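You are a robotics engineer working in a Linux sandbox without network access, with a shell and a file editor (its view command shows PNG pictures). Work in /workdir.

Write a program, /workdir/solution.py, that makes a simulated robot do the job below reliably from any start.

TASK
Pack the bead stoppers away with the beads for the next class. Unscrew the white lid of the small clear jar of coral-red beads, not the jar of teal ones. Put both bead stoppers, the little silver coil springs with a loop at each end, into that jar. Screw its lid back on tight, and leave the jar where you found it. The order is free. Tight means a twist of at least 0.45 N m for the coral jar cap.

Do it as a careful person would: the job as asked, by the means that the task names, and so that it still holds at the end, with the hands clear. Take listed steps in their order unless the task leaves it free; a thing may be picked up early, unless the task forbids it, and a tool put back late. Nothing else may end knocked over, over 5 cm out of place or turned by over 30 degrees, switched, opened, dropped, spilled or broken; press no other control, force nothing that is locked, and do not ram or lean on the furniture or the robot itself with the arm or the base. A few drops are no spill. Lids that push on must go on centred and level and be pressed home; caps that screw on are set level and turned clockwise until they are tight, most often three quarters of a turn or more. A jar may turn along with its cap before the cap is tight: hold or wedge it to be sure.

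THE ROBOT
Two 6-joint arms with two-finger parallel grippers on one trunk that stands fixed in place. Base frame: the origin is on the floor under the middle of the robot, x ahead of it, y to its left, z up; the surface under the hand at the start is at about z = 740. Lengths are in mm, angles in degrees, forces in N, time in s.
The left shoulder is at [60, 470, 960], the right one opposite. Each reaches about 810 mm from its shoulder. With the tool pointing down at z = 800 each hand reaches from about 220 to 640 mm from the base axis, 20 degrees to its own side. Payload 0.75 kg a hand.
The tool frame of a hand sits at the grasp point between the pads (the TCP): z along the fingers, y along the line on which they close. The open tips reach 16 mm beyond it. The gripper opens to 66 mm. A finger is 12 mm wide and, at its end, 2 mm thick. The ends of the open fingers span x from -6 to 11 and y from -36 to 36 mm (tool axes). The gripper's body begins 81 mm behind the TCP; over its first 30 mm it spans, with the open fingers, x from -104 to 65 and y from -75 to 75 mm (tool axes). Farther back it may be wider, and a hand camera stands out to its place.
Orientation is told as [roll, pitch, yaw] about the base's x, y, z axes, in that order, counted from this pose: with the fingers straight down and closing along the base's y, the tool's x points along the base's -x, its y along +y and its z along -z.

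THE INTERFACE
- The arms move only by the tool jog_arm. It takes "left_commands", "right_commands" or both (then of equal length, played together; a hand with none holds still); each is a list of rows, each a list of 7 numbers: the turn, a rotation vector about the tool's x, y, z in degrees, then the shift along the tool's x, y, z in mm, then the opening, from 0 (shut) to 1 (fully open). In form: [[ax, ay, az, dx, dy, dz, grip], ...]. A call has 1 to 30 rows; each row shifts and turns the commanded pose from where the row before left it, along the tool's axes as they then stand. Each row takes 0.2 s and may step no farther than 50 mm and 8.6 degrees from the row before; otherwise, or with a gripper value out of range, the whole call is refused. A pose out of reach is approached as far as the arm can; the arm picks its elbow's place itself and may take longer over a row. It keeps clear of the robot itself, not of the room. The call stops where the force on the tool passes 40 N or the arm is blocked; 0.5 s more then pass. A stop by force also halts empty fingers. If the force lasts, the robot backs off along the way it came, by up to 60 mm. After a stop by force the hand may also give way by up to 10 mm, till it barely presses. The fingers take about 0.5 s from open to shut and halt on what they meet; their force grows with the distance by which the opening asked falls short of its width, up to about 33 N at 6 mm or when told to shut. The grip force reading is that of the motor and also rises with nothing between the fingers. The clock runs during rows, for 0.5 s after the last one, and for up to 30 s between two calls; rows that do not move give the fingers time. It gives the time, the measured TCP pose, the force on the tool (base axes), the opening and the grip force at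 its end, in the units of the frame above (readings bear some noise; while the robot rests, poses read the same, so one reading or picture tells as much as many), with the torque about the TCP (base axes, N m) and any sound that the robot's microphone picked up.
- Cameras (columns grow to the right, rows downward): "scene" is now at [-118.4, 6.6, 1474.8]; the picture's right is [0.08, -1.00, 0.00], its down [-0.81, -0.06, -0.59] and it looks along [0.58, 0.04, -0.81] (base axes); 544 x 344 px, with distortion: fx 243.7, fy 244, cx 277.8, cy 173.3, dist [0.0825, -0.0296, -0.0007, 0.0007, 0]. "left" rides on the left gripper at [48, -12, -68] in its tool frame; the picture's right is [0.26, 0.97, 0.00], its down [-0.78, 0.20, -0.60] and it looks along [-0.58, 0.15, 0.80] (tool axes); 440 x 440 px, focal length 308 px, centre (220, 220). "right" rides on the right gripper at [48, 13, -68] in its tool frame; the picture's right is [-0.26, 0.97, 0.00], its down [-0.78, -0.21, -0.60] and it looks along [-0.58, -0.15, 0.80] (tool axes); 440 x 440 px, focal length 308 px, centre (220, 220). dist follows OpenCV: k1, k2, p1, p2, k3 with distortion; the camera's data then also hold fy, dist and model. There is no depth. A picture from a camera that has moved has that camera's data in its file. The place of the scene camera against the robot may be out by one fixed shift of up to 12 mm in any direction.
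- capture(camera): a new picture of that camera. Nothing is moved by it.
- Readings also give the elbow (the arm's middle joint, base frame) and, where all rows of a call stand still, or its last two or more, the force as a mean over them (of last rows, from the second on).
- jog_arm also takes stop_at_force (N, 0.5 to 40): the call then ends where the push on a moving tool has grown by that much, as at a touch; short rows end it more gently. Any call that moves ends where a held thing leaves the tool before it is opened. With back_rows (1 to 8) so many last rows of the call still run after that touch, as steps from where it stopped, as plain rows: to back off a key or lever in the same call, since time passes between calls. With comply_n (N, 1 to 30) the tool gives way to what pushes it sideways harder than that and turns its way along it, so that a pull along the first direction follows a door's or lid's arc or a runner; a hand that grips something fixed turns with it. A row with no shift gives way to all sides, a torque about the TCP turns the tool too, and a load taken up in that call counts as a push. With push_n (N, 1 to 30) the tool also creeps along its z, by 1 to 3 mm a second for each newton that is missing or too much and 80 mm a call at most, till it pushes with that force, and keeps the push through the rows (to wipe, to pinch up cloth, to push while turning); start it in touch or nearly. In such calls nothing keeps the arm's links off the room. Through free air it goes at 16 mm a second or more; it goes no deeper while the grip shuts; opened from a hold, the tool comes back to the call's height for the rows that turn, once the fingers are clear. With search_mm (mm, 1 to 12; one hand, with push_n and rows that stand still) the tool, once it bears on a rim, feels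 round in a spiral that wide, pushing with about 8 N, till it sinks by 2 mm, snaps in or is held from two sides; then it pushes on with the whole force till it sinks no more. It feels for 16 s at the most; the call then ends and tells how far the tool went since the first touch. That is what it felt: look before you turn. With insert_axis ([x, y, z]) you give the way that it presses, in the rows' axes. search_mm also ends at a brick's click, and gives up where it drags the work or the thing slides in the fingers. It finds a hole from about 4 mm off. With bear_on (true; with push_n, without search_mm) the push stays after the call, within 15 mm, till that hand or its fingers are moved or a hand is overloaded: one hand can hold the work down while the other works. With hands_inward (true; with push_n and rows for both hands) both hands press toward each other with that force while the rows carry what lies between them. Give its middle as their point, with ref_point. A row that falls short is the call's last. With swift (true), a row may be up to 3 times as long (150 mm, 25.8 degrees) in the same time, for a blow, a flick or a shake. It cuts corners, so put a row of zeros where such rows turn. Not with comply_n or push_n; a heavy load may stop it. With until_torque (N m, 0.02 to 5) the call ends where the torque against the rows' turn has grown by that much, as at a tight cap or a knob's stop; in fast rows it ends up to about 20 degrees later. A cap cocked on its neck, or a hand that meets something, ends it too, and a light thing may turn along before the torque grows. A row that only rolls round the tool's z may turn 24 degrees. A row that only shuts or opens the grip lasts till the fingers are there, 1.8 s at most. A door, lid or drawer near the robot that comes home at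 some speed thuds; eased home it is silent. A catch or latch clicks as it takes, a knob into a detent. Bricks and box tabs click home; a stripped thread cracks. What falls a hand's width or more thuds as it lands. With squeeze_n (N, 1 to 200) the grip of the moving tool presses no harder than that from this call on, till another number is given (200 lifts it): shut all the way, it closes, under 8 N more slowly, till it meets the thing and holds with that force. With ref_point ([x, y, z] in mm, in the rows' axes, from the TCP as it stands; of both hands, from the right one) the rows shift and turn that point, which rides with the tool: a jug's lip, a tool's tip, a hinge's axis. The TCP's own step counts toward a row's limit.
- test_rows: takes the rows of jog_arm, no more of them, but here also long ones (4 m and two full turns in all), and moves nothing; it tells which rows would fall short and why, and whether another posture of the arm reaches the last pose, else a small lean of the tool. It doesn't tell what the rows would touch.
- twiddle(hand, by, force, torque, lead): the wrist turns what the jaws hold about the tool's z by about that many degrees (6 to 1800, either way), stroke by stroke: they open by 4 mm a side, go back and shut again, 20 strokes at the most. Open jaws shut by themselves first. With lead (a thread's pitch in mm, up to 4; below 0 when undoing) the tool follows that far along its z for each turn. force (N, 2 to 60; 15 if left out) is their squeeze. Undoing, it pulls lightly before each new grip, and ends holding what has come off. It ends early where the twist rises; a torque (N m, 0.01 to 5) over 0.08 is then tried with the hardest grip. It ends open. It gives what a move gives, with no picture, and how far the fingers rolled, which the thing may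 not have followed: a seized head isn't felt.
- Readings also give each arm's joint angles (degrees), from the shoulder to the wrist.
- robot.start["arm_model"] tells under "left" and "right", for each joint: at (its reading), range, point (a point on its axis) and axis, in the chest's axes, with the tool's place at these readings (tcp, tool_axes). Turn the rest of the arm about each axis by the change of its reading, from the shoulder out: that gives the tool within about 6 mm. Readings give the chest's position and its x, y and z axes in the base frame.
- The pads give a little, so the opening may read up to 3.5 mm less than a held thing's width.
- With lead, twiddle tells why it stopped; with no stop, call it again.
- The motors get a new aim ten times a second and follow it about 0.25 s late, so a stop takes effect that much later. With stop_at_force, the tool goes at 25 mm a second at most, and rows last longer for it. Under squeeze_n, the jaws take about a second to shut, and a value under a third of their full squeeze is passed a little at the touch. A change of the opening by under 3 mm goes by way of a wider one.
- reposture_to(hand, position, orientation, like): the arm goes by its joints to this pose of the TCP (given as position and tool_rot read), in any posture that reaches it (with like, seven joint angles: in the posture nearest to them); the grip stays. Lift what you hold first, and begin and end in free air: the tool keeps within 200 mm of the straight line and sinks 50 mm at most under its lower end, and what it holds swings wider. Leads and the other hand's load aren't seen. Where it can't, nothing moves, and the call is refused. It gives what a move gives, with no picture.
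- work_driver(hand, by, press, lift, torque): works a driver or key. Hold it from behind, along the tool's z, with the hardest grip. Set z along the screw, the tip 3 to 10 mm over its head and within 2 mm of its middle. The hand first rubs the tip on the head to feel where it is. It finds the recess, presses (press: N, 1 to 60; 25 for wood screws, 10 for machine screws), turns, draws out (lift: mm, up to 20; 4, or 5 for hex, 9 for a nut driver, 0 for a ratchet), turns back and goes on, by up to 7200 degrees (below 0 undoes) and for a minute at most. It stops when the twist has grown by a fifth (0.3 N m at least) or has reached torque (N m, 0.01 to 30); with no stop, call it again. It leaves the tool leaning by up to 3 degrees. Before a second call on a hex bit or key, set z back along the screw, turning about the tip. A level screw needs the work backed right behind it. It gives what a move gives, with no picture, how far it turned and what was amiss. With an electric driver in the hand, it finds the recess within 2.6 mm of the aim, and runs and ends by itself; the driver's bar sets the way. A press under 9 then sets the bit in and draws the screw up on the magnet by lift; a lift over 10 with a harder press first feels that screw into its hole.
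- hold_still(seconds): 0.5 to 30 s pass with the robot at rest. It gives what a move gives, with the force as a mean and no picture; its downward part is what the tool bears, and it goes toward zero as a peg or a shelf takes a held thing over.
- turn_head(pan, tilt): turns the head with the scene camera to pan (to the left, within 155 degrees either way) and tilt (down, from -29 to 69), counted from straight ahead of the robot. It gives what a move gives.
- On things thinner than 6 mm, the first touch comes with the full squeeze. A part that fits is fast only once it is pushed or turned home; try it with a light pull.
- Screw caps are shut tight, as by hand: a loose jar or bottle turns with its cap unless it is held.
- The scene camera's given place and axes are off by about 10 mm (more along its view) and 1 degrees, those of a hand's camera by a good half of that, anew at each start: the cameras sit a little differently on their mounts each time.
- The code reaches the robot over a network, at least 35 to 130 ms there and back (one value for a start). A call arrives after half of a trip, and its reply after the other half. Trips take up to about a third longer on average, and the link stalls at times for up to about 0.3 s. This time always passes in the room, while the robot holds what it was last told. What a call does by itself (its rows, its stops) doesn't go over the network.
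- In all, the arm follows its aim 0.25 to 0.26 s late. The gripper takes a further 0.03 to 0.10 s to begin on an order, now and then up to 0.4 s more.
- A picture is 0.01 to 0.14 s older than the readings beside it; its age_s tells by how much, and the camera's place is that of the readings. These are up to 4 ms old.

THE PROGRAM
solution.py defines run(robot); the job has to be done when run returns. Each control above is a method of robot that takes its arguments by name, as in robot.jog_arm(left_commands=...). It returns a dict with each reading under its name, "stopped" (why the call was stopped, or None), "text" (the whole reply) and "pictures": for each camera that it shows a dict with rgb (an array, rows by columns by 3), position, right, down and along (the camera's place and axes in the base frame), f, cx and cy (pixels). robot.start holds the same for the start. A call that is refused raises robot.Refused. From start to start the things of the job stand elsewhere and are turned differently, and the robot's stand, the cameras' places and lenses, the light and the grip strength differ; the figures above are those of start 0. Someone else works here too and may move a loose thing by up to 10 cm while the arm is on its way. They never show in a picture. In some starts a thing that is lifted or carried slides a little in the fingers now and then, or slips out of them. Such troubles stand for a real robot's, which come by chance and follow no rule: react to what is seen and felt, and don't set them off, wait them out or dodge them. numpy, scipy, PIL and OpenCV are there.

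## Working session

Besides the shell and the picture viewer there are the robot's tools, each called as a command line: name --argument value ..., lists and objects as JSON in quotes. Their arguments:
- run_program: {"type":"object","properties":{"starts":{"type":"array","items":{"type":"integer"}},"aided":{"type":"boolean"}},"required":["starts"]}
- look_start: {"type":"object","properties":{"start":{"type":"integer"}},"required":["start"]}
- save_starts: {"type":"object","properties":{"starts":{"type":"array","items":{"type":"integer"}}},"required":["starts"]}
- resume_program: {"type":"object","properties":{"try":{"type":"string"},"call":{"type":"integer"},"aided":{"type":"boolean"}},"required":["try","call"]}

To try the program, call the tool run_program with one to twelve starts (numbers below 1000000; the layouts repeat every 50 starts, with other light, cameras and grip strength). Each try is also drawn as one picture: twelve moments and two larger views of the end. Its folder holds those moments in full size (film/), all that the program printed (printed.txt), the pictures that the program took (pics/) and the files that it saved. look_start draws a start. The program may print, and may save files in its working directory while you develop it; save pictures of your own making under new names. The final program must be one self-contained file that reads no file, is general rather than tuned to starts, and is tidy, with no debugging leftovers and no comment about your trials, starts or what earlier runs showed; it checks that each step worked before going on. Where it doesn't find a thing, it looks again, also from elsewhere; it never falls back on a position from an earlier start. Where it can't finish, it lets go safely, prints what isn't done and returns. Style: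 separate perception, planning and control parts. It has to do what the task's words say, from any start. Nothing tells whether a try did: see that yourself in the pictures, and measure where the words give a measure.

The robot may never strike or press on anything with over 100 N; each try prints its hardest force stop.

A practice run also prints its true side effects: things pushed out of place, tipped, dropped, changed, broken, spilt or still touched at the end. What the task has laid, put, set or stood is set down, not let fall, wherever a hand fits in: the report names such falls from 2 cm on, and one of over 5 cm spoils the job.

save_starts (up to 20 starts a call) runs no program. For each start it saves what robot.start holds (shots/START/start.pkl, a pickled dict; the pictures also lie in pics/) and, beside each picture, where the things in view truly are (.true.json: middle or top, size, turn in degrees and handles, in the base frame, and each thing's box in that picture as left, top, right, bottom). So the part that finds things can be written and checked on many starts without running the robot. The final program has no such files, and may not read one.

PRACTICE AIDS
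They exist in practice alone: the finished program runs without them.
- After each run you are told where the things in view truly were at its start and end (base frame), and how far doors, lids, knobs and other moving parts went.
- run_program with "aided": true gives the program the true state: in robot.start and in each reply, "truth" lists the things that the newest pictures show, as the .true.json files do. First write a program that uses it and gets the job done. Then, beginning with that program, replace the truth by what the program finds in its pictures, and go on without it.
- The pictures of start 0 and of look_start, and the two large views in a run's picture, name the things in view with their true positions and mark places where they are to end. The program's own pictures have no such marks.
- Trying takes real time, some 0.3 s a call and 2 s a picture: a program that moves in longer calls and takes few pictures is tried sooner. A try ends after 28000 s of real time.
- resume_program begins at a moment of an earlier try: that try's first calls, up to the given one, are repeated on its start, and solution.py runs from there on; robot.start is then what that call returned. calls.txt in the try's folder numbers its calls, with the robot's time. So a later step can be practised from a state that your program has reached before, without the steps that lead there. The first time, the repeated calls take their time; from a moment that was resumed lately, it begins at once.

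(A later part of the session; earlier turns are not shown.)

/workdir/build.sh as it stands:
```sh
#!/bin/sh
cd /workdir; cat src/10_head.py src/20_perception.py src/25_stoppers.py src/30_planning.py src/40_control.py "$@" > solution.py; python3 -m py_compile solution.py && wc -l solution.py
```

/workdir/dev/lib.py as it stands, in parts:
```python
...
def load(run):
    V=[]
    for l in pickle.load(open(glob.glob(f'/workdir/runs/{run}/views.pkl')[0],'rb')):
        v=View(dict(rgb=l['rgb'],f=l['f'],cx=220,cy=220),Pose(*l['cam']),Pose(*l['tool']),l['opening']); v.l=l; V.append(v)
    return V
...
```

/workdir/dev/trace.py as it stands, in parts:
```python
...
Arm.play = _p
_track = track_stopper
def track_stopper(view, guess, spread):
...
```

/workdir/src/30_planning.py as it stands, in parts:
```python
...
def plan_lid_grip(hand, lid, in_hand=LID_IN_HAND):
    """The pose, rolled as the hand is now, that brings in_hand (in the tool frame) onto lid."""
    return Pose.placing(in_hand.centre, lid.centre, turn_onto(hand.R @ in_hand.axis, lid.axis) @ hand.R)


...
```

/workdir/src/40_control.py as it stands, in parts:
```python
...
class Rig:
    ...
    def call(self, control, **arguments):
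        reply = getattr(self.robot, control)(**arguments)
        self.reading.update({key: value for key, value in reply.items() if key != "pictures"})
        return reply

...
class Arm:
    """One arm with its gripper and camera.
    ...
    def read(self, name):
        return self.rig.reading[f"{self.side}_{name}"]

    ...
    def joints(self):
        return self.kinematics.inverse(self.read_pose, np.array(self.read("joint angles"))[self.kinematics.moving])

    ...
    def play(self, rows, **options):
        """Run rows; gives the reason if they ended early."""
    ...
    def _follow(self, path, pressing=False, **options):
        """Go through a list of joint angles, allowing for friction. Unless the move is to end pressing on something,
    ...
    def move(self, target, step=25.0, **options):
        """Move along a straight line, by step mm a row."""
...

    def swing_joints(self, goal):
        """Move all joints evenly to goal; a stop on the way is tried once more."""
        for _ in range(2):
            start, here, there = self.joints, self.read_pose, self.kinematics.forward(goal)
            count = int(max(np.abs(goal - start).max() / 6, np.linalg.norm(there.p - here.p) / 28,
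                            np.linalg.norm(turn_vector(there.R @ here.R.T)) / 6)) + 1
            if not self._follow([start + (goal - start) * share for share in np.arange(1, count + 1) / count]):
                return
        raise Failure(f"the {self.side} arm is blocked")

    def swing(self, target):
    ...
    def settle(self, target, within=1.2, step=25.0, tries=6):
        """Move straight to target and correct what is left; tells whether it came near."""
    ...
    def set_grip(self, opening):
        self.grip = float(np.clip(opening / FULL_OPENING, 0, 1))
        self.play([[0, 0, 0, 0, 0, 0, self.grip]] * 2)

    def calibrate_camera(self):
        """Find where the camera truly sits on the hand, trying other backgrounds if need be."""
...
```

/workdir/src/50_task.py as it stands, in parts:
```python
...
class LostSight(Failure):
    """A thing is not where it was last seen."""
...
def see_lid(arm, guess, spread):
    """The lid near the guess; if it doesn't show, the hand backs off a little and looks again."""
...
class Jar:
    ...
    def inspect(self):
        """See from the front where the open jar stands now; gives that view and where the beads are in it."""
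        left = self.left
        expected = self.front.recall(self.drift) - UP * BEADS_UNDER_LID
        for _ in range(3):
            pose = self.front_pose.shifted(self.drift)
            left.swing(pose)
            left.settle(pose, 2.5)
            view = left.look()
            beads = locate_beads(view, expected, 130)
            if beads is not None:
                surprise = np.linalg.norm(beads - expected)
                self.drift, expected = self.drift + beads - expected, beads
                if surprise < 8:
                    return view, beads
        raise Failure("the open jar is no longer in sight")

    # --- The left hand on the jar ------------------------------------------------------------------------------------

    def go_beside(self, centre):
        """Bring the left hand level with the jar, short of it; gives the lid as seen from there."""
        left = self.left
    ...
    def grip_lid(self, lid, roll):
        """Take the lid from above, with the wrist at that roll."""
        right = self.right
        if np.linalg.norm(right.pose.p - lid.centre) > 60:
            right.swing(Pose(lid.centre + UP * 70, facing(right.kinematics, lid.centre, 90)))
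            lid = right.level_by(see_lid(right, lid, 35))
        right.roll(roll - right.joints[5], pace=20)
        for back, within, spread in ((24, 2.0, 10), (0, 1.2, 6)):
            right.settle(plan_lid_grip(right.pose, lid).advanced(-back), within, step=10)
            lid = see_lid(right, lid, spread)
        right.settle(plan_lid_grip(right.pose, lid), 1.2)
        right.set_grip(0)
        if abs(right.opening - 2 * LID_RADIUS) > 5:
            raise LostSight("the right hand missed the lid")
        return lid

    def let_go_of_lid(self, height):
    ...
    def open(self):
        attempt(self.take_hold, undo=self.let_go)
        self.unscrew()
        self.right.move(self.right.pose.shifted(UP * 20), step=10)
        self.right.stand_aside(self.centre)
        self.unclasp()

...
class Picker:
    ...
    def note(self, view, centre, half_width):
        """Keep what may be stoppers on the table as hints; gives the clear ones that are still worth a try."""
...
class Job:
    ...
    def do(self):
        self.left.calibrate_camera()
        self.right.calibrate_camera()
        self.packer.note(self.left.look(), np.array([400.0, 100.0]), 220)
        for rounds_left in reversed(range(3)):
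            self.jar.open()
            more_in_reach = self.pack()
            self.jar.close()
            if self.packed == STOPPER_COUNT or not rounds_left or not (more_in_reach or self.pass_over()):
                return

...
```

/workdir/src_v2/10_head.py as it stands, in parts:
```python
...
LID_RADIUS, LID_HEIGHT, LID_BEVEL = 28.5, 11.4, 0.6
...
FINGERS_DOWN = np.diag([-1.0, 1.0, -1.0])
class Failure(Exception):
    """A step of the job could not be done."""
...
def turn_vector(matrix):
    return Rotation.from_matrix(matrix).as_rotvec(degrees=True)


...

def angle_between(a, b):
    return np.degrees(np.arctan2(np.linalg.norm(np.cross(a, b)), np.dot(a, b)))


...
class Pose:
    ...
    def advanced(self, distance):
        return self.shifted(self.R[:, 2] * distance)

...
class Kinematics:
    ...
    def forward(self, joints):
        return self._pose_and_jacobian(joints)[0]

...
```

```bash
cd /workdir && python3 - <<'E'
import pickle,glob,numpy as np
np.set_printoptions(suppress=True,linewidth=220,precision=1)
for d in ('017_start14','017_start16','018_start25','018_start36'):
    C=pickle.load(open(f'runs/{d}/calls.pkl','rb')); print(d)
    for c in C:
        r=c['reply']
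        if 'left_commands' in c['args'] and abs(r['left_joint angles'][5])<9: print('  ',r['time'],r['left_position'],r['left_tool_rot'],r['left_joint angles'],r['left_opening'])
E
grep -E "put_in|mark_mouth" runs/017_start14/trace.txt runs/018_start36/trace.txt runs/018_start25/trace.txt runs/017_start16/trace.txt
```

```text
017_start14
   58.4 [383.2, -116.7, 903.7] [0.1, -65.3, -61.2] [61.2, 39.8, 0.0, 83.6, 1.1, -8.7, -1.1] 65.7
   60.9 [391.0, -154.9, 910.9] [-0.4, -64.7, -61.7] [62.1, 45.8, 0.0, 70.0, -1.3, -0.4, 1.4] 65.7
   62.8 [398.1, -154.2, 908.8] [-0.1, -65.1, -61.5] [61.5, 46.5, 0.0, 69.3, -2.9, -0.9, 2.9] 65.7
   178.5 [418.2, -189.5, 910.0] [-0.4, -65.0, -61.3] [61.4, 55.9, 0.0, 50.5, 2.3, 8.7, -2.3] 8.0
   180.6 [419.5, -189.0, 893.9] [-0.1, -65.3, -61.5] [61.3, 57.2, 0.0, 51.1, 3.2, 6.4, -3.3] 8.0
   181.8 [419.6, -189.1, 894.1] [-0.1, -65.4, -61.6] [61.3, 57.2, 0.0, 51.2, 3.6, 6.3, -3.8] 20.0
   228.6 [415.9, -192.1, 891.0] [0.2, -65.0, -61.6] [61.9, 57.8, 0.0, 50.4, -4.1, 6.8, 4.2] 14.1
   229.9 [414.5, -192.8, 890.8] [0.4, -65.0, -62.3] [61.9, 57.8, 0.0, 50.5, -0.1, 6.7, -0.1] 21.2
017_start16
   56.2 [422.7, -138.9, 904.7] [0.1, -64.5, -59.4] [59.2, 46.6, 0.0, 69.4, -1.5, -0.5, 1.4] 65.9
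   193.4 [440.9, -179.3, 888.6] [-1.3, -65.0, -58.4] [59.5, 58.4, 0.0, 49.7, 1.8, 6.9, -1.3] 7.7
   194.8 [442.3, -178.1, 891.4] [-0.1, -65.0, -59.1] [59.5, 58.0, 0.0, 49.9, -1.9, 7.1, 2.0] 7.7
   195.8 [441.9, -178.4, 891.7] [-0.6, -65.0, -58.8] [59.5, 58.0, 0.0, 49.9, -0.4, 7.1, 0.7] 19.9
   246.9 [440.7, -177.3, 904.6] [-2.7, -64.7, -56.3] [59.6, 56.5, 0.0, 50.2, -1.7, 8.6, 3.1] 14.4
   250.3 [443.6, -177.6, 895.0] [-0.1, -65.4, -59.0] [59.5, 57.7, 0.0, 50.1, -3.0, 6.8, 3.2] 14.4
   251.7 [442.8, -177.0, 892.7] [-0.3, -65.0, -58.9] [59.5, 57.7, 0.0, 50.3, -2.2, 7.1, 2.4] 14.4
   252.9 [443.0, -177.2, 893.4] [-0.2, -65.2, -59.0] [59.5, 57.7, 0.0, 50.3, -2.1, 6.8, 2.2] 21.2
018_start25
   30.9 [360.0, -115.0, 905.2] [-0.1, -59.3, -62.8] [62.9, 37.2, 0.0, 84.0, -1.9, -0.5, 1.9] 65.7
   35.2 [376.8, -154.9, 901.7] [-0.4, -58.5, -62.6] [63.1, 45.6, 0.0, 68.3, -0.5, 7.7, 0.7] 65.7
018_start36
   57.8 [391.2, -104.2, 902.2] [-0.3, -62.6, -59.7] [60.0, 38.6, 0.0, 84.3, -0.9, -5.5, 1.0] 66.0
   63.5 [411.3, -143.3, 899.3] [-0.5, -61.3, -59.5] [60.2, 46.8, 0.0, 68.1, -1.5, 3.8, 1.8] 66.0
   69.5 [403.7, -133.1, 908.0] [-0.2, -62.0, -60.0] [60.3, 43.5, 0.0, 73.1, -1.6, 1.4, 1.7] 66.0
runs/017_start14/trace.txt:69 mark_mouth  op 65.7/66.0 v10  
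runs/017_start14/trace.txt:186 put_in True op 65.5/56.2 v25  
runs/017_start14/trace.txt:234 put_in True op 65.4/56.2 v31  
runs/018_start36/trace.txt:73 mark_mouth  op 66.0/66.0 v11  
runs/018_start36/trace.txt:189 put_in True op 66.0/57.2 v26  
runs/018_start36/trace.txt:250 put_in True op 65.8/57.5 v32  
runs/018_start25/trace.txt:38 mark_mouth  op 65.7/65.8 v6  
runs/018_start25/trace.txt:158 put_in True op 65.8/57.8 v21  
runs/018_start25/trace.txt:240 put_in True op 65.4/57.8 v30  
runs/017_start16/trace.txt:59 mark_mouth  op 65.9/66.3 v9  
runs/017_start16/trace.txt:199 put_in True op 66.0/55.8 v26  
runs/017_start16/trace.txt:257 put_in True op 66.0/55.8 v32  
```

```bash
cd /workdir && cp -r src src_v3 && python3 - <<'E'
import re
def sub(f,a,b,n=1):
    s=open(f).read(); assert s.count(a)==n,(f,a,s.count(a)); open(f,'w').write(s.replace(a,b))
sub('src/10_head.py','''def angle_between(a, b):''','''def attitude_angles(matrix):
    return Rotation.from_matrix(matrix @ FINGERS_DOWN).as_euler("xyz", degrees=True)


def angle_between(a, b):''')
sub('src/40_control.py','''    def swing_joints(self, goal):
        """Move all joints evenly to goal; a stop on the way is tried once more."""
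        for _ in range(2):
            start, here, there = self.joints, self.read_pose, self.kinematics.forward(goal)
            count = int(max(np.abs(goal - start).max() / 6, np.linalg.norm(there.p - here.p) / 28,
                            np.linalg.norm(turn_vector(there.R @ here.R.T)) / 6)) + 1
            if not self._follow([start + (goal - start) * share for share in np.arange(1, count + 1) / count]):
                return
        raise Failure(f"the {self.side} arm is blocked")
''','''    def reposture(self, joints):
        """Have the robot go to these joint angles by itself. Unlike rows, this always gets past a straight wrist, and
        it leaves the commanded pose exactly known."""
        pose, like = self.kinematics.forward(joints), np.array(self.read("joint angles"))
        like[self.kinematics.moving] = joints
        reply = self.rig.call("reposture_to", hand=self.side, position=pose.p.tolist(),
                              orientation=attitude_angles(pose.R).tolist(), like=like.tolist())
        self.aim = self.read_pose if reply["stopped"] else pose

    def swing_joints(self, goal):
        """Move all joints evenly to goal; a stop on the way is tried once more."""
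        for _ in range(2):
            start, here, there = self.joints, self.read_pose, self.kinematics.forward(goal)
            count = int(max(np.abs(goal - start).max() / 6, np.linalg.norm(there.p - here.p) / 28,
                            np.linalg.norm(turn_vector(there.R @ here.R.T)) / 6)) + 1
            stopped = self._follow([start + (goal - start) * share for share in np.arange(1, count + 1) / count])
            if not stopped:
                return
            if "out of reach" in stopped and abs(self.joints[4]) < 8:
                self.reposture(goal + self.idle_lead)
                return
        raise Failure(f"the {self.side} arm is blocked")
''')
sub('src/40_control.py','''        self.play([[0, 0, 0, 0, 0, 0, self.grip]] * 2)
''','''        rows = [[0, 0, 0, 0, 0, 0, self.grip]] * 2
        if self.play(rows):
            self.play(rows)
''')
sub('src/50_task.py','''        self.left.calibrate_camera()
        self.right.calibrate_camera()
''','''        for arm in (self.left, self.right):
            arm.reposture(arm.joints)
            arm.calibrate_camera()
''')
sub('src/50_task.py','''        for back, within, spread in ((24, 2.0, 10), (0, 1.2, 6)):
            right.settle(plan_lid_grip(right.pose, lid).advanced(-back), within, step=10)
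            lid = see_lid(right, lid, spread)
        right.settle(plan_lid_grip(right.pose, lid), 1.2)
        right.set_grip(0)
        if abs(right.opening - 2 * LID_RADIUS) > 5:
            raise LostSight("the right hand missed the lid")
        return lid
''','''        for _ in range(3):
            right.settle(plan_lid_grip(right.pose, lid).advanced(-24), 2.0, step=10)
            lid = see_lid(right, lid, 10)
            grip = plan_lid_grip(right.pose, lid)
            right.settle(grip.advanced(-18), 1.2, step=5)
            right.move(grip, step=4, pressing=True)
            if right.pose.p[2] < grip.p[2] + 7:
                break
        else:
            raise LostSight("the right fingers land on top of the lid")
        lid = see_lid(right, lid, 6)
        right.settle(plan_lid_grip(right.pose, lid), 1.2)
        right.set_grip(0)
        if abs(right.opening - 2 * LID_RADIUS) > 5:
            raise LostSight("the right hand missed the lid")
        return lid
''')
sub('dev/trace.py',"_track = track_stopper","""_rp = Arm.reposture
def _r(self, joints):
    t = self.rig.reading['time']; q = self.joints; _rp(self, joints); note(f"   {'!!' if t > 9 else ''} reposture {self.side} {t} -> {self.rig.reading['time']} moved {self.joints - q}")
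Arm.reposture = _r
_track = track_stopper""")
E
./build.sh src/50_task.py dev/dbg.py dev/trace.py
```

```text
1699 solution.py
```

run_program --starts '[30,38,39,50,51,52,53,54,55,56,57,58]' --aided true

```text
start 30: the program ran to its end; ended at 321 s after 188 calls; force stops 0; side effects: none; picture: runs/021_start30/film.png
truly, at the start (base frame, mm): coral bead jar middle [350.0, -150.0, 836.0], turned -90.0 degrees; spring bead stopper middle [309.0, 151.0, 745.0], turned -4.0 degrees; spring bead stopper middle [398.0, 64.0, 745.0], turned -116.0 degrees; coral jar cap middle [350.0, -150.0, 869.0], turned -90.0 degrees; acrylic block middle [350.0, -150.0, 770.0], turned -90.0 degrees; silver band ring middle [500.0, 50.0, 742.0], turned -90.0 degrees; silver signet ring middle [500.0, 10.0, 744.0], turned -90.0 degrees; repair dish middle [540.0, 160.0, 752.0], turned -90.0 degrees; silver bangle middle [570.0, 30.0, 743.0], turned -90.0 degrees; bead dish middle [515.0, 310.0, 757.0], turned -90.0 degrees
truly, at the end (base frame, mm): coral bead jar middle [349.0, -150.0, 836.0], turned -91.0 degrees; spring bead stopper middle [353.0, -144.0, 837.0], turned -52.0 degrees; spring bead stopper middle [346.0, -155.0, 834.0], turned -66.0 degrees; coral jar cap middle [349.0, -150.0, 869.0], turned -19.0 degrees; acrylic block middle [350.0, -150.0, 770.0], turned -90.0 degrees; round resin pendant middle [530.0, -110.0, 742.0], turned -90.0 degrees; oval resin pendant middle [530.0, -170.0, 742.0], turned -90.0 degrees; silver bangle middle [570.0, 30.0, 743.0], turned -90.0 degrees; repair dish middle [540.0, 160.0, 752.0], turned -90.0 degrees; hand mirror middle [585.0, -315.0, 746.0], turned 0.0 degrees; bead dish middle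 [515.0, 310.0, 757.0], turned -90.0 degrees
truly, parts that move: turntable key slides from 0 (shut) to 2 (open) mm: -0 at the start, -0 to -0 on the way, -0 at the end; cleaner start key slides from 0 (shut) to 2 (open) mm: -0 at the start, -0 to -0 on the way, -0 at the end; bead scale tare button slides from 0 (shut) to 2 (open) mm: -0 at the start, -0 to -0 on the way, -0 at the end; lamp timer key slides from 0 (shut) to 2 (open) mm: -0 at the start, -0 to -0 on the way, -0 at the end; lamp tray slides from 0 (shut) to 100 (open) mm: 0 at the start, 0 to 0 on the way, 0 at the end; turntable plate turns from 0 (shut) to 360 (open) degrees: -0 at the start, -0 to -0 on the way, -0 at the end; cleaner lid turns from 0 (shut) to 100 (open) degrees: -0 at the start, -0 to -0 on the way, -0 at the end
Both stoppers are in the jar and its lid is tight.

start 38: the program ran to its end; ended at 396 s after 226 calls; force stops 3, the hardest at 40 N; side effects: none; picture: runs/021_start38/film.png
truly, at the start (base frame, mm): coral bead jar middle [450.0, -200.0, 836.0], turned -90.0 degrees; spring bead stopper middle [431.0, 85.0, 745.0], turned 102.0 degrees; spring bead stopper middle [484.0, 43.0, 745.0], turned -132.0 degrees; coral jar cap middle [450.0, -200.0, 869.0], turned -90.0 degrees; acrylic block middle [450.0, -200.0, 770.0], turned -90.0 degrees; oval resin pendant middle [630.0, -220.0, 742.0], turned -90.0 degrees; round resin pendant middle [630.0, -160.0, 742.0], turned -90.0 degrees; silver band ring middle [600.0, 0.0, 742.0], turned -90.0 degrees
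truly, at the end (base frame, mm): coral bead jar middle [443.0, -207.0, 836.0], turned -78.0 degrees; spring bead stopper middle [327.0, -40.0, 745.0], turned 126.0 degrees; coral jar cap middle [343.0, -347.0, 746.0], turned 73.0 degrees; acrylic block middle [450.0, -200.0, 770.0], turned -90.0 degrees; oval resin pendant middle [630.0, -220.0, 742.0], turned -90.0 degrees; packing drawer middle [504.0, -487.0, 637.0], slid to 0.0 (shut 0.0, open 340.0); round resin pendant middle [630.0, -160.0, 742.0], turned -90.0 degrees; silver band ring middle [600.0, 0.0, 742.0], turned -90.0 degrees; silver signet ring middle [600.0, -40.0, 744.0], turned -90.0 degrees; repair dish middle [640.0, 110.0, 752.0], turned -90.0 degrees; bead scale tare button middle [599.0, -615.0, 759.0], slid to -0.0 (shut 0.0, open 2.0); hand mirror middle [685.0, -365.0, 746.0], turned 0.0 degrees
truly, parts that move: packing drawer slides from 0 (shut) to 340 (open) mm: 0 at the start, 0 to 0 on the way, 0 at the end; tool drawer slides from 0 (shut) to 340 (open) mm: 0 at the start, 0 to 0 on the way, 0 at the end; cleaner start key slides from 0 (shut) to 2 (open) mm: -0 at the start, -0 to -0 on the way, -0 at the end; lamp timer key slides from 0 (shut) to 2 (open) mm: -0 at the start, -0 to -0 on the way, -0 at the end; lamp tray slides from 0 (shut) to 100 (open) mm: 0 at the start, 0 to 0 on the way, 0 at the end; bead scale tare button slides from 0 (shut) to 2 (open) mm: -0 at the start, -0 to -0 on the way, -0 at the end; turntable key slides from 0 (shut) to 2 (open) mm: -0 at the start, -0 to -0 on the way, -0 at the end; reader OK key slides from 0 (shut) to 2 (open) mm: -0 at the start, -0 to -0 on the way, -0 at the end
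Stopped: the left hand doesn't get round the jar.
Not done: the lid is off; 1 of 2 stoppers were not seen to go into the jar.

start 39: the program ran to its end; ended at 287 s after 173 calls; force stops 0; side effects: none; picture: runs/021_start39/film.png
truly, at the start (base frame, mm): coral bead jar middle [350.0, -200.0, 836.0], turned -90.0 degrees; spring bead stopper middle [357.0, 103.0, 745.0], turned 91.0 degrees; spring bead stopper middle [410.0, 42.0, 745.0], turned 97.0 degrees; coral jar cap middle [350.0, -200.0, 869.0], turned -90.0 degrees; acrylic block middle [350.0, -200.0, 770.0], turned -90.0 degrees; oval resin pendant middle [530.0, -220.0, 742.0], turned -90.0 degrees; round resin pendant middle [530.0, -160.0, 742.0], turned -90.0 degrees; silver band ring middle [500.0, 0.0, 742.0], turned -90.0 degrees; hand mirror middle [585.0, -365.0, 746.0], turned 0.0 degrees; silver signet ring middle [500.0, -40.0, 744.0], turned -90.0 degrees; repair dish middle [540.0, 110.0, 752.0], turned -90.0 degrees; bead scale middle [585.0, -560.0, 749.0], turned -90.0 degrees; silver bangle middle [570.0, -20.0, 743.0], turned -90.0 degrees; bead dish middle [515.0, 260.0, 757.0], turned -90.0 degrees; lamp timer key middle [760.0, -210.0, 826.0], slid to -0.0 (shut 0.0, open 2.0)
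truly, at the end (base frame, mm): coral bead jar middle [354.0, -198.0, 836.0], turned -91.0 degrees; spring bead stopper middle [354.0, -201.0, 835.0], turned 103.0 degrees; spring bead stopper middle [366.0, -195.0, 837.0], turned 106.0 degrees; coral jar cap middle [354.0, -198.0, 870.0], turned -18.0 degrees; acrylic block middle [350.0, -200.0, 770.0], turned -90.0 degrees; oval resin pendant middle [530.0, -220.0, 742.0], turned -90.0 degrees; round resin pendant middle [530.0, -160.0, 742.0], turned -90.0 degrees; silver bangle middle [570.0, -20.0, 743.0], turned -90.0 degrees; repair dish middle [540.0, 110.0, 752.0], turned -90.0 degrees; hand mirror middle [585.0, -365.0, 746.0], turned 0.0 degrees; bead dish middle [515.0, 260.0, 757.0], turned -90.0 degrees
truly, parts that move: lamp timer key slides from 0 (shut) to 2 (open) mm: -0 at the start, -0 to -0 on the way, -0 at the end; turntable key slides from 0 (shut) to 2 (open) mm: -0 at the start, -0 to -0 on the way, -0 at the end; cleaner start key slides from 0 (shut) to 2 (open) mm: -0 at the start, -0 to -0 on the way, -0 at the end; bead scale tare button slides from 0 (shut) to 2 (open) mm: -0 at the start, -0 to -0 on the way, -0 at the end; lamp tray slides from 0 (shut) to 100 (open) mm: 0 at the start, 0 to 0 on the way, 0 at the end; turntable plate turns from 0 (shut) to 360 (open) degrees: -0 at the start, -0 to -0 on the way, -0 at the end; cleaner lid turns from 0 (shut) to 100 (open) degrees: -0 at the start, -0 to -0 on the way, -0 at the end
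Both stoppers are in the jar and its lid is tight.

start 50: the program ran to its end; ended at 272 s after 156 calls; force stops 0; side effects: none; picture: runs/021_start50/film.png
truly, at the start (base frame, mm): coral bead jar middle [350.0, -150.0, 836.0], turned -90.0 degrees; spring bead stopper middle [418.0, 144.0, 745.0], turned 5.0 degrees; spring bead stopper middle [439.0, 37.0, 745.0], turned -92.0 degrees; coral jar cap middle [350.0, -150.0, 869.0], turned -90.0 degrees; acrylic block middle [350.0, -150.0, 770.0], turned -90.0 degrees; silver band ring middle [500.0, 50.0, 742.0], turned -90.0 degrees; silver signet ring middle [500.0, 10.0, 744.0], turned -90.0 degrees; oval resin pendant middle [530.0, -170.0, 742.0], turned -90.0 degrees; repair dish middle [540.0, 160.0, 752.0], turned -90.0 degrees; round resin pendant middle [530.0, -110.0, 742.0], turned -90.0 degrees; silver bangle middle [570.0, 30.0, 743.0], turned -90.0 degrees; bead dish middle [515.0, 310.0, 757.0], turned -90.0 degrees; hand mirror middle [585.0, -315.0, 746.0], turned 0.0 degrees
truly, at the end (base frame, mm): coral bead jar middle [350.0, -152.0, 836.0], turned -90.0 degrees; spring bead stopper middle [348.0, -157.0, 834.0], turned -67.0 degrees; spring bead stopper middle [352.0, -148.0, 838.0], turned -54.0 degrees; coral jar cap middle [239.0, -318.0, 746.0], turned 72.0 degrees; acrylic block middle [350.0, -150.0, 770.0], turned -90.0 degrees; silver band ring middle [500.0, 50.0, 742.0], turned -90.0 degrees; silver signet ring middle [500.0, 10.0, 744.0], turned -90.0 degrees; oval resin pendant middle [530.0, -170.0, 742.0], turned -90.0 degrees; repair dish middle [540.0, 160.0, 752.0], turned -90.0 degrees; bead scale tare button middle [499.0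, -565.0, 759.0], slid to -0.0 (shut 0.0, open 2.0); silver bangle middle [570.0, 30.0, 743.0], turned -90.0 degrees; round resin pendant middle [530.0, -110.0, 742.0], turned -90.0 degrees; bead dish middle [515.0, 310.0, 757.0], turned -90.0 degrees; hand mirror middle [585.0, -315.0, 746.0], turned 0.0 degrees
truly, parts that move: bead scale tare button slides from 0 (shut) to 2 (open) mm: -0 at the start, -0 to -0 on the way, -0 at the end; 10 dollar key slides from 0 (shut) to 2 (open) mm: -0 at the start, -0 to -0 on the way, -0 at the end; cleaner start key slides from 0 (shut) to 2 (open) mm: -0 at the start, -0 to -0 on the way, -0 at the end; turntable key slides from 0 (shut) to 2 (open) mm: -0 at the start, -0 to -0 on the way, -0 at the end; lamp timer key slides from 0 (shut) to 2 (open) mm: -0 at the start, -0 to -0 on the way, -0 at the end; lamp tray slides from 0 (shut) to 100 (open) mm: 0 at the start, 0 to 0 on the way, 0 at the end; turntable plate turns from 0 (shut) to 360 (open) degrees: -0 at the start, -0 to -0 on the way, -0 at the end; cleaner lid turns from 0 (shut) to 100 (open) degrees: -0 at the start, -0 to -0 on the way, -0 at the end
Stopped: the left camera doesn't find the lid over the jar.
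Not done: the lid is off.

start 51: the program ran to its end; ended at 308 s after 188 calls; force stops 0; side effects: none; picture: runs/021_start51/film.png
truly, at the start (base frame, mm): coral bead jar middle [350.0, -200.0, 836.0], turned -90.0 degrees; spring bead stopper middle [369.0, 124.0, 745.0], turned 14.0 degrees; spring bead stopper middle [443.0, 79.0, 745.0], turned 34.0 degrees; coral jar cap middle [350.0, -200.0, 869.0], turned -90.0 degrees; acrylic block middle [350.0, -200.0, 770.0], turned -90.0 degrees; oval resin pendant middle [530.0, -220.0, 742.0], turned -90.0 degrees; round resin pendant middle [530.0, -160.0, 742.0], turned -90.0 degrees; silver band ring middle [500.0, 0.0, 742.0], turned -90.0 degrees; silver signet ring middle [500.0, -40.0, 744.0], turned -90.0 degrees; repair dish middle [540.0, 110.0, 752.0], turned -90.0 degrees; bead dish middle [515.0, 260.0, 757.0], turned -90.0 degrees; silver bangle middle [570.0, -20.0, 743.0], turned -90.0 degrees; hand mirror middle [585.0, -365.0, 746.0], turned 0.0 degrees
truly, at the end (base frame, mm): coral bead jar middle [353.0, -200.0, 836.0], turned -90.0 degrees; spring bead stopper middle [358.0, -195.0, 840.0], turned -38.0 degrees; spring bead stopper middle [352.0, -207.0, 839.0], turned -57.0 degrees; coral jar cap middle [353.0, -200.0, 869.0], turned -21.0 degrees; acrylic block middle [350.0, -200.0, 770.0], turned -90.0 degrees; oval resin pendant middle [530.0, -220.0, 742.0], turned -90.0 degrees; round resin pendant middle [530.0, -160.0, 742.0], turned -90.0 degrees; silver bangle middle [570.0, -20.0, 743.0], turned -90.0 degrees; repair dish middle [540.0, 110.0, 752.0], turned -90.0 degrees; hand mirror middle [585.0, -365.0, 746.0], turned 0.0 degrees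; bead dish middle [515.0, 260.0, 757.0], turned -90.0 degrees
truly, parts that move: turntable key slides from 0 (shut) to 2 (open) mm: -0 at the start, -0 to -0 on the way, -0 at the end; cleaner start key slides from 0 (shut) to 2 (open) mm: -0 at the start, -0 to -0 on the way, -0 at the end; lamp timer key slides from 0 (shut) to 2 (open) mm: -0 at the start, -0 to -0 on the way, -0 at the end; bead scale tare button slides from 0 (shut) to 2 (open) mm: -0 at the start, -0 to -0 on the way, -0 at the end; lamp tray slides from 0 (shut) to 100 (open) mm: 0 at the start, 0 to 0 on the way, 0 at the end; turntable plate turns from 0 (shut) to 360 (open) degrees: -0 at the start, -0 to -0 on the way, -0 at the end; cleaner lid turns from 0 (shut) to 100 (open) degrees: -0 at the start, -0 to -0 on the way, -0 at the end
Both stoppers are in the jar and its lid is tight.

start 52: the program ran to its end; ended at 314 s after 194 calls; force stops 0; side effects: none; picture: runs/021_start52/film.png
truly, at the start (base frame, mm): coral bead jar middle [400.0, -100.0, 836.0], turned -90.0 degrees; spring bead stopper middle [402.0, 183.0, 745.0], turned -84.0 degrees; spring bead stopper middle [462.0, 120.0, 745.0], turned 61.0 degrees; coral jar cap middle [400.0, -100.0, 869.0], turned -90.0 degrees; acrylic block middle [400.0, -100.0, 770.0], turned -90.0 degrees; silver band ring middle [550.0, 100.0, 742.0], turned -90.0 degrees; silver signet ring middle [550.0, 60.0, 744.0], turned -90.0 degrees
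truly, at the end (base frame, mm): coral bead jar middle [400.0, -99.0, 836.0], turned -90.0 degrees; spring bead stopper middle [387.0, -109.0, 833.0], turned -73.0 degrees; spring bead stopper middle [403.0, -101.0, 835.0], turned 120.0 degrees; coral jar cap middle [400.0, -99.0, 869.0], turned -48.0 degrees; acrylic block middle [400.0, -100.0, 770.0], turned -90.0 degrees; oval resin pendant middle [580.0, -120.0, 742.0], turned -90.0 degrees; round resin pendant middle [580.0, -60.0, 742.0], turned -90.0 degrees; tool drawer middle [454.0, 142.0, 637.0], slid to 0.0 (shut 0.0, open 340.0); silver bangle middle [620.0, 80.0, 743.0], turned -90.0 degrees; repair dish middle [590.0, 210.0, 752.0], turned -90.0 degrees; hand mirror middle [635.0, -265.0, 746.0], turned 0.0 degrees; packing drawer middle [454.0, -387.0, 637.0], slid to 0.0 (shut 0.0, open 340.0); bead dish middle [565.0, 360.0, 757.0], turned -90.0 degrees
truly, parts that move: tool drawer slides from 0 (shut) to 340 (open) mm: 0 at the start, 0 to 0 on the way, 0 at the end; bead scale tare button slides from 0 (shut) to 2 (open) mm: -0 at the start, -0 to -0 on the way, -0 at the end; 10 dollar key slides from 0 (shut) to 2 (open) mm: -0 at the start, -0 to -0 on the way, -0 at the end; packing drawer slides from 0 (shut) to 340 (open) mm: 0 at the start, 0 to 0 on the way, 0 at the end; lamp timer key slides from 0 (shut) to 2 (open) mm: -0 at the start, -0 to -0 on the way, -0 at the end; lamp tray slides from 0 (shut) to 100 (open) mm: 0 at the start, 0 to 0 on the way, 0 at the end; cleaner start key slides from 0 (shut) to 2 (open) mm: -0 at the start, -0 to -0 on the way, -0 at the end; turntable plate turns from 0 (shut) to 360 (open) degrees: -0 at the start, -0 to -0 on the way, -0 at the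 end
Both stoppers are in the jar and its lid is tight.

start 53: the program ran to its end; ended at 278 s after 168 calls; force stops 0; side effects: none; picture: runs/021_start53/film.png
truly, at the start (base frame, mm): coral bead jar middle [350.0, -150.0, 836.0], turned -90.0 degrees; spring bead stopper middle [283.0, 146.0, 745.0], turned -80.0 degrees; spring bead stopper middle [382.0, 174.0, 745.0], turned -154.0 degrees; coral jar cap middle [350.0, -150.0, 869.0], turned -90.0 degrees; acrylic block middle [350.0, -150.0, 770.0], turned -90.0 degrees; round resin pendant middle [530.0, -110.0, 742.0], turned -90.0 degrees; oval resin pendant middle [530.0, -170.0, 742.0], turned -90.0 degrees; silver signet ring middle [500.0, 10.0, 744.0], turned -90.0 degrees; silver band ring middle [500.0, 50.0, 742.0], turned -90.0 degrees; repair dish middle [540.0, 160.0, 752.0], turned -90.0 degrees; silver bangle middle [570.0, 30.0, 743.0], turned -90.0 degrees; bead dish middle [515.0, 310.0, 757.0], turned -90.0 degrees
truly, at the end (base frame, mm): coral bead jar middle [349.0, -151.0, 836.0], turned -90.0 degrees; spring bead stopper middle [347.0, -155.0, 835.0], turned -66.0 degrees; spring bead stopper middle [358.0, -148.0, 837.0], turned 117.0 degrees; coral jar cap middle [349.0, -151.0, 869.0], turned -19.0 degrees; acrylic block middle [350.0, -150.0, 770.0], turned -90.0 degrees; oval resin pendant middle [530.0, -170.0, 742.0], turned -90.0 degrees; round resin pendant middle [530.0, -110.0, 742.0], turned -90.0 degrees; silver bangle middle [570.0, 30.0, 743.0], turned -90.0 degrees; repair dish middle [540.0, 160.0, 752.0], turned -90.0 degrees; hand mirror middle [585.0, -315.0, 746.0], turned 0.0 degrees; bead dish middle [515.0,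 310.0, 757.0], turned -90.0 degrees
truly, parts that move: turntable key slides from 0 (shut) to 2 (open) mm: -0 at the start, -0 to -0 on the way, -0 at the end; lamp timer key slides from 0 (shut) to 2 (open) mm: -0 at the start, -0 to -0 on the way, -0 at the end; cleaner start key slides from 0 (shut) to 2 (open) mm: -0 at the start, -0 to -0 on the way, -0 at the end; cleaner lid turns from 0 (shut) to 100 (open) degrees: -0 at the start, -0 to -0 on the way, -0 at the end; bead scale tare button slides from 0 (shut) to 2 (open) mm: -0 at the start, -0 to -0 on the way, -0 at the end; 10 dollar key slides from 0 (shut) to 2 (open) mm: -0 at the start, -0 to -0 on the way, -0 at the end; lamp tray slides from 0 (shut) to 100 (open) mm: 0 at the start, 0 to 0 on the way, 0 at the end; turntable plate turns from 0 (shut) to 360 (open) degrees: -0 at the start, -0 to -0 on the way, -0 at the end
Both stoppers are in the jar and its lid is tight.

start 54: the program ran to its end; ended at 336 s after 212 calls; force stops 0; side effects: none; picture: runs/021_start54/film.png
truly, at the start (base frame, mm): coral bead jar middle [450.0, -150.0, 836.0], turned -90.0 degrees; spring bead stopper middle [474.0, 100.0, 745.0], turned -90.0 degrees; spring bead stopper middle [527.0, 52.0, 745.0], turned -24.0 degrees; coral jar cap middle [450.0, -150.0, 869.0], turned -90.0 degrees; acrylic block middle [450.0, -150.0, 770.0], turned -90.0 degrees
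truly, at the end (base frame, mm): coral bead jar middle [450.0, -151.0, 836.0], turned -81.0 degrees; spring bead stopper middle [449.0, -160.0, 838.0], turned -16.0 degrees; spring bead stopper middle [451.0, -140.0, 834.0], turned 56.0 degrees; coral jar cap middle [450.0, -151.0, 869.0], turned -21.0 degrees; acrylic block middle [450.0, -150.0, 770.0], turned -90.0 degrees; silver signet ring middle [600.0, 10.0, 744.0], turned -90.0 degrees; oval resin pendant middle [630.0, -170.0, 742.0], turned -90.0 degrees; round resin pendant middle [630.0, -110.0, 742.0], turned -90.0 degrees; silver band ring middle [600.0, 50.0, 742.0], turned -90.0 degrees; tool drawer middle [504.0, 92.0, 637.0], slid to 0.0 (shut 0.0, open 340.0); silver bangle middle [670.0, 30.0, 743.0], turned -90.0 degrees; repair dish middle [640.0, 160.0, 752.0], turned -90.0 degrees; hand mirror middle [685.0, -315.0, 746.0], turned 0.0 degrees; cleaner start key middle [764.0, 94.0, 783.0], slid to -0.0 (shut 0.0, open 2.0); lamp timer key middle [860.0, -160.0, 826.0], slid to -0.0 (shut 0.0, open 2.0); packing drawer middle [504.0, -437.0, 637.0], slid to 0.0 (shut 0.0, open 340.0)
truly, parts that move: bead scale tare button slides from 0 (shut) to 2 (open) mm: -0 at the start, -0 to -0 on the way, -0 at the end; 10 dollar key slides from 0 (shut) to 2 (open) mm: -0 at the start, -0 to -0 on the way, -0 at the end; tool drawer slides from 0 (shut) to 340 (open) mm: 0 at the start, 0 to 0 on the way, 0 at the end; packing drawer slides from 0 (shut) to 340 (open) mm: 0 at the start, 0 to 0 on the way, 0 at the end; lamp timer key slides from 0 (shut) to 2 (open) mm: -0 at the start, -0 to -0 on the way, -0 at the end; lamp tray slides from 0 (shut) to 100 (open) mm: 0 at the start, 0 to 0 on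 the way, 0 at the end; cleaner start key slides from 0 (shut) to 2 (open) mm: -0 at the start, -0 to -0 on the way, -0 at the end; 25 dollar key slides from 0 (shut) to 2 (open) mm: -0 at the start, -0 to -0 on the way, -0 at the end
Both stoppers are in the jar and its lid is tight.

start 55: the program ran to its end; ended at 290 s after 180 calls; force stops 0; side effects: none; picture: runs/021_start55/film.png
truly, at the start (base frame, mm): coral bead jar middle [350.0, -150.0, 836.0], turned -90.0 degrees; spring bead stopper middle [286.0, 129.0, 745.0], turned -122.0 degrees; spring bead stopper middle [423.0, 85.0, 745.0], turned -12.0 degrees; coral jar cap middle [350.0, -150.0, 869.0], turned -90.0 degrees; acrylic block middle [350.0, -150.0, 770.0], turned -90.0 degrees; silver band ring middle [500.0, 50.0, 742.0], turned -90.0 degrees; silver signet ring middle [500.0, 10.0, 744.0], turned -90.0 degrees; oval resin pendant middle [530.0, -170.0, 742.0], turned -90.0 degrees; round resin pendant middle [530.0, -110.0, 742.0], turned -90.0 degrees; repair dish middle [540.0, 160.0, 752.0], turned -90.0 degrees
truly, at the end (base frame, mm): coral bead jar middle [350.0, -152.0, 836.0], turned -90.0 degrees; spring bead stopper middle [334.0, -155.0, 834.0], turned -82.0 degrees; spring bead stopper middle [351.0, -154.0, 838.0], turned -33.0 degrees; coral jar cap middle [350.0, -152.0, 869.0], turned -22.0 degrees; acrylic block middle [350.0, -150.0, 770.0], turned -90.0 degrees; oval resin pendant middle [530.0, -170.0, 742.0], turned -90.0 degrees; round resin pendant middle [530.0, -110.0, 742.0], turned -90.0 degrees; silver bangle middle [570.0, 30.0, 743.0], turned -90.0 degrees; repair dish middle [540.0, 160.0, 752.0], turned -90.0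 degrees; hand mirror middle [585.0, -315.0, 746.0], turned 0.0 degrees; bead dish middle [515.0, 310.0, 757.0], turned -90.0 degrees
truly, parts that move: 10 dollar key slides from 0 (shut) to 2 (open) mm: -0 at the start, -0 to -0 on the way, -0 at the end; 25 dollar key slides from 0 (shut) to 2 (open) mm: -0 at the start, -0 to -0 on the way, -0 at the end; cleaner start key slides from 0 (shut) to 2 (open) mm: -0 at the start, -0 to -0 on the way, -0 at the end; bead scale tare button slides from 0 (shut) to 2 (open) mm: -0 at the start, -0 to -0 on the way, -0 at the end; lamp timer key slides from 0 (shut) to 2 (open) mm: -0 at the start, -0 to -0 on the way, -0 at the end; lamp tray slides from 0 (shut) to 100 (open) mm: 0 at the start, 0 to 0 on the way, 0 at the end; turntable key slides from 0 (shut) to 2 (open) mm: -0 at the start, -0 to -0 on the way, -0 at the end; 50 dollar key slides from 0 (shut) to 2 (open) mm: -0 at the start, -0 to -0 on the way, -0 at the end
Both stoppers are in the jar and its lid is tight.

start 56: the program ran to its end; ended at 276 s after 174 calls; force stops 0; side effects: none; picture: runs/021_start56/film.png
truly, at the start (base frame, mm): coral bead jar middle [400.0, -200.0, 836.0], turned -90.0 degrees; spring bead stopper middle [305.0, -9.0, 745.0], turned 21.0 degrees; spring bead stopper middle [416.0, 97.0, 745.0], turned 84.0 degrees; coral jar cap middle [400.0, -200.0, 869.0], turned -90.0 degrees; acrylic block middle [400.0, -200.0, 770.0], turned -90.0 degrees; silver band ring middle [550.0, 0.0, 742.0], turned -90.0 degrees; silver signet ring middle [550.0, -40.0, 744.0], turned -90.0 degrees; repair dish middle [590.0, 110.0, 752.0], turned -90.0 degrees
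truly, at the end (base frame, mm): coral bead jar middle [398.0, -201.0, 836.0], turned -90.0 degrees; spring bead stopper middle [389.0, -200.0, 834.0], turned 82.0 degrees; spring bead stopper middle [403.0, -204.0, 840.0], turned 124.0 degrees; coral jar cap middle [398.0, -201.0, 869.0], turned -20.0 degrees; acrylic block middle [400.0, -200.0, 770.0], turned -90.0 degrees; oval resin pendant middle [580.0, -220.0, 742.0], turned -90.0 degrees; round resin pendant middle [580.0, -160.0, 742.0], turned -90.0 degrees; tool drawer middle [454.0, 42.0, 637.0], slid to 0.0 (shut 0.0, open 340.0); silver bangle middle [620.0, -20.0, 743.0], turned -90.0 degrees; repair dish middle [590.0, 110.0, 752.0], turned -90.0 degrees; hand mirror middle [635.0, -365.0, 746.0], turned 0.0 degrees; bead dish middle [565.0, 260.0, 757.0], turned -90.0 degrees; packing drawer middle [454.0, -487.0, 637.0], slid to 0.0 (shut 0.0, open 340.0)
truly, parts that move: tool drawer slides from 0 (shut) to 340 (open) mm: 0 at the start, 0 to 0 on the way, 0 at the end; cleaner start key slides from 0 (shut) to 2 (open) mm: -0 at the start, -0 to -0 on the way, -0 at the end; packing drawer slides from 0 (shut) to 340 (open) mm: 0 at the start, 0 to 0 on the way, 0 at the end; lamp timer key slides from 0 (shut) to 2 (open) mm: -0 at the start, -0 to -0 on the way, -0 at the end; lamp tray slides from 0 (shut) to 100 (open) mm: 0 at the start, 0 to 0 on the way, 0 at the end; bead scale tare button slides from 0 (shut) to 2 (open) mm: -0 at the start, -0 to -0 on the way, -0 at the end; turntable key slides from 0 (shut) to 2 (open) mm: -0 at the start, -0 to -0 on the way, -0 at the end
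Both stoppers are in the jar and its lid is tight.

start 57: the program ran to its end; ended at 389 s after 201 calls; force stops 0; side effects: none; picture: runs/021_start57/film.png
truly, at the start (base frame, mm): coral bead jar middle [350.0, -100.0, 836.0], turned -90.0 degrees; spring bead stopper middle [342.0, 193.0, 745.0], turned -175.0 degrees; spring bead stopper middle [407.0, 224.0, 745.0], turned -70.0 degrees; coral jar cap middle [350.0, -100.0, 869.0], turned -90.0 degrees; acrylic block middle [350.0, -100.0, 770.0], turned -90.0 degrees; oval resin pendant middle [530.0, -120.0, 742.0], turned -90.0 degrees; round resin pendant middle [530.0, -60.0, 742.0], turned -90.0 degrees; silver signet ring middle [500.0, 60.0, 744.0], turned -90.0 degrees; silver band ring middle [500.0, 100.0, 742.0], turned -90.0 degrees
truly, at the end (base frame, mm): coral bead jar middle [356.0, -107.0, 836.0], turned -89.0 degrees; spring bead stopper middle [366.0, -111.0, 842.0], turned 90.0 degrees; spring bead stopper middle [346.0, -112.0, 836.0], turned -177.0 degrees; coral jar cap middle [272.0, -239.0, 746.0], turned 67.0 degrees; acrylic block middle [351.0, -100.0, 770.0], turned -90.0 degrees; oval resin pendant middle [530.0, -120.0, 742.0], turned -90.0 degrees; round resin pendant middle [530.0, -60.0, 742.0], turned -90.0 degrees; hand mirror middle [585.0, -265.0, 746.0], turned 0.0 degrees; bead scale tare button middle [499.0, -515.0, 759.0], slid to -0.0 (shut 0.0, open 2.0); silver band ring middle [500.0, 100.0, 742.0], turned -90.0 degrees; silver signet ring middle [500.0, 60.0, 744.0], turned -90.0 degrees; bead scale middle [585.0, -460.0, 749.0], turned -90.0 degrees
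truly, parts that move: bead scale tare button slides from 0 (shut) to 2 (open) mm: -0 at the start, -0 to -0 on the way, -0 at the end; turntable key slides from 0 (shut) to 2 (open) mm: -0 at the start, -0 to -0 on the way, -0 at the end; 10 dollar key slides from 0 (shut) to 2 (open) mm: -0 at the start, -0 to -0 on the way, -0 at the end; lamp timer key slides from 0 (shut) to 2 (open) mm: -0 at the start, -0 to -0 on the way, -0 at the end; 25 dollar key slides from 0 (shut) to 2 (open) mm: -0 at the start, -0 to -0 on the way, -0 at the end; lamp tray slides from 0 (shut) to 100 (open) mm: 0 at the start, 0 to 0 on the way, 0 at the end; cleaner start key slides from 0 (shut) to 2 (open) mm: -0 at the start, -0 to -0 on the way, -0 at the end; turntable plate turns from 0 (shut) to 360 (open) degrees: -0 at the start, -0 to -0 on the way, -0 at the end
Stopped: the lid doesn't sit on the neck.
Not done: the lid is off.

start 58: the program ran to its end; ended at 383 s after 230 calls; force stops 0; side effects: none; picture: runs/021_start58/film.png
truly, at the start (base frame, mm): coral bead jar middle [450.0, -200.0, 836.0], turned -90.0 degrees; spring bead stopper middle [368.0, 5.0, 745.0], turned -147.0 degrees; spring bead stopper middle [539.0, 114.0, 745.0], turned -126.0 degrees; coral jar cap middle [450.0, -200.0, 869.0], turned -90.0 degrees; acrylic block middle [450.0, -200.0, 770.0], turned -90.0 degrees
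truly, at the end (base frame, mm): coral bead jar middle [449.0, -200.0, 836.0], turned -87.0 degrees; spring bead stopper middle [458.0, -199.0, 836.0], turned 104.0 degrees; spring bead stopper middle [440.0, -205.0, 838.0], turned -99.0 degrees; coral jar cap middle [449.0, -200.0, 869.0], turned -22.0 degrees; acrylic block middle [450.0, -200.0, 770.0], turned -90.0 degrees; silver signet ring middle [600.0, -40.0, 744.0], turned -90.0 degrees; oval resin pendant middle [630.0, -220.0, 742.0], turned -90.0 degrees; silver band ring middle [600.0, 0.0, 742.0], turned -90.0 degrees; round resin pendant middle [630.0, -160.0, 742.0], turned -90.0 degrees; tool drawer middle [504.0, 42.0, 637.0], slid to 0.0 (shut 0.0, open 340.0); silver bangle middle [670.0, -20.0, 743.0], turned -90.0 degrees; repair dish middle [640.0, 110.0, 752.0], turned -90.0 degrees; hand mirror middle [685.0, -365.0, 746.0], turned 0.0 degrees; cleaner start key middle [764.0, 44.0, 783.0], slid to -0.0 (shut 0.0, open 2.0); lamp timer key middle [860.0, -210.0, 826.0], slid to -0.0 (shut 0.0, open 2.0); packing drawer middle [504.0, -487.0, 637.0], slid to 0.0 (shut 0.0, open 340.0)
truly, parts that move: tool drawer slides from 0 (shut) to 340 (open) mm: 0 at the start, 0 to 0 on the way, 0 at the end; cleaner start key slides from 0 (shut) to 2 (open) mm: -0 at the start, -0 to -0 on the way, -0 at the end; packing drawer slides from 0 (shut) to 340 (open) mm: 0 at the start, 0 to 0 on the way, 0 at the end; lamp timer key slides from 0 (shut) to 2 (open) mm: -0 at the start, -0 to -0 on the way, -0 at the end; lamp tray slides from 0 (shut) to 100 (open) mm: 0 at the start, 0 to 0 on the way, 0 at the end; turntable key slides from 0 (shut) to 2 (open) mm: -0 at the start, -0 to -0 on the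 way, -0 at the end
Both stoppers are in the jar and its lid is tight.
```

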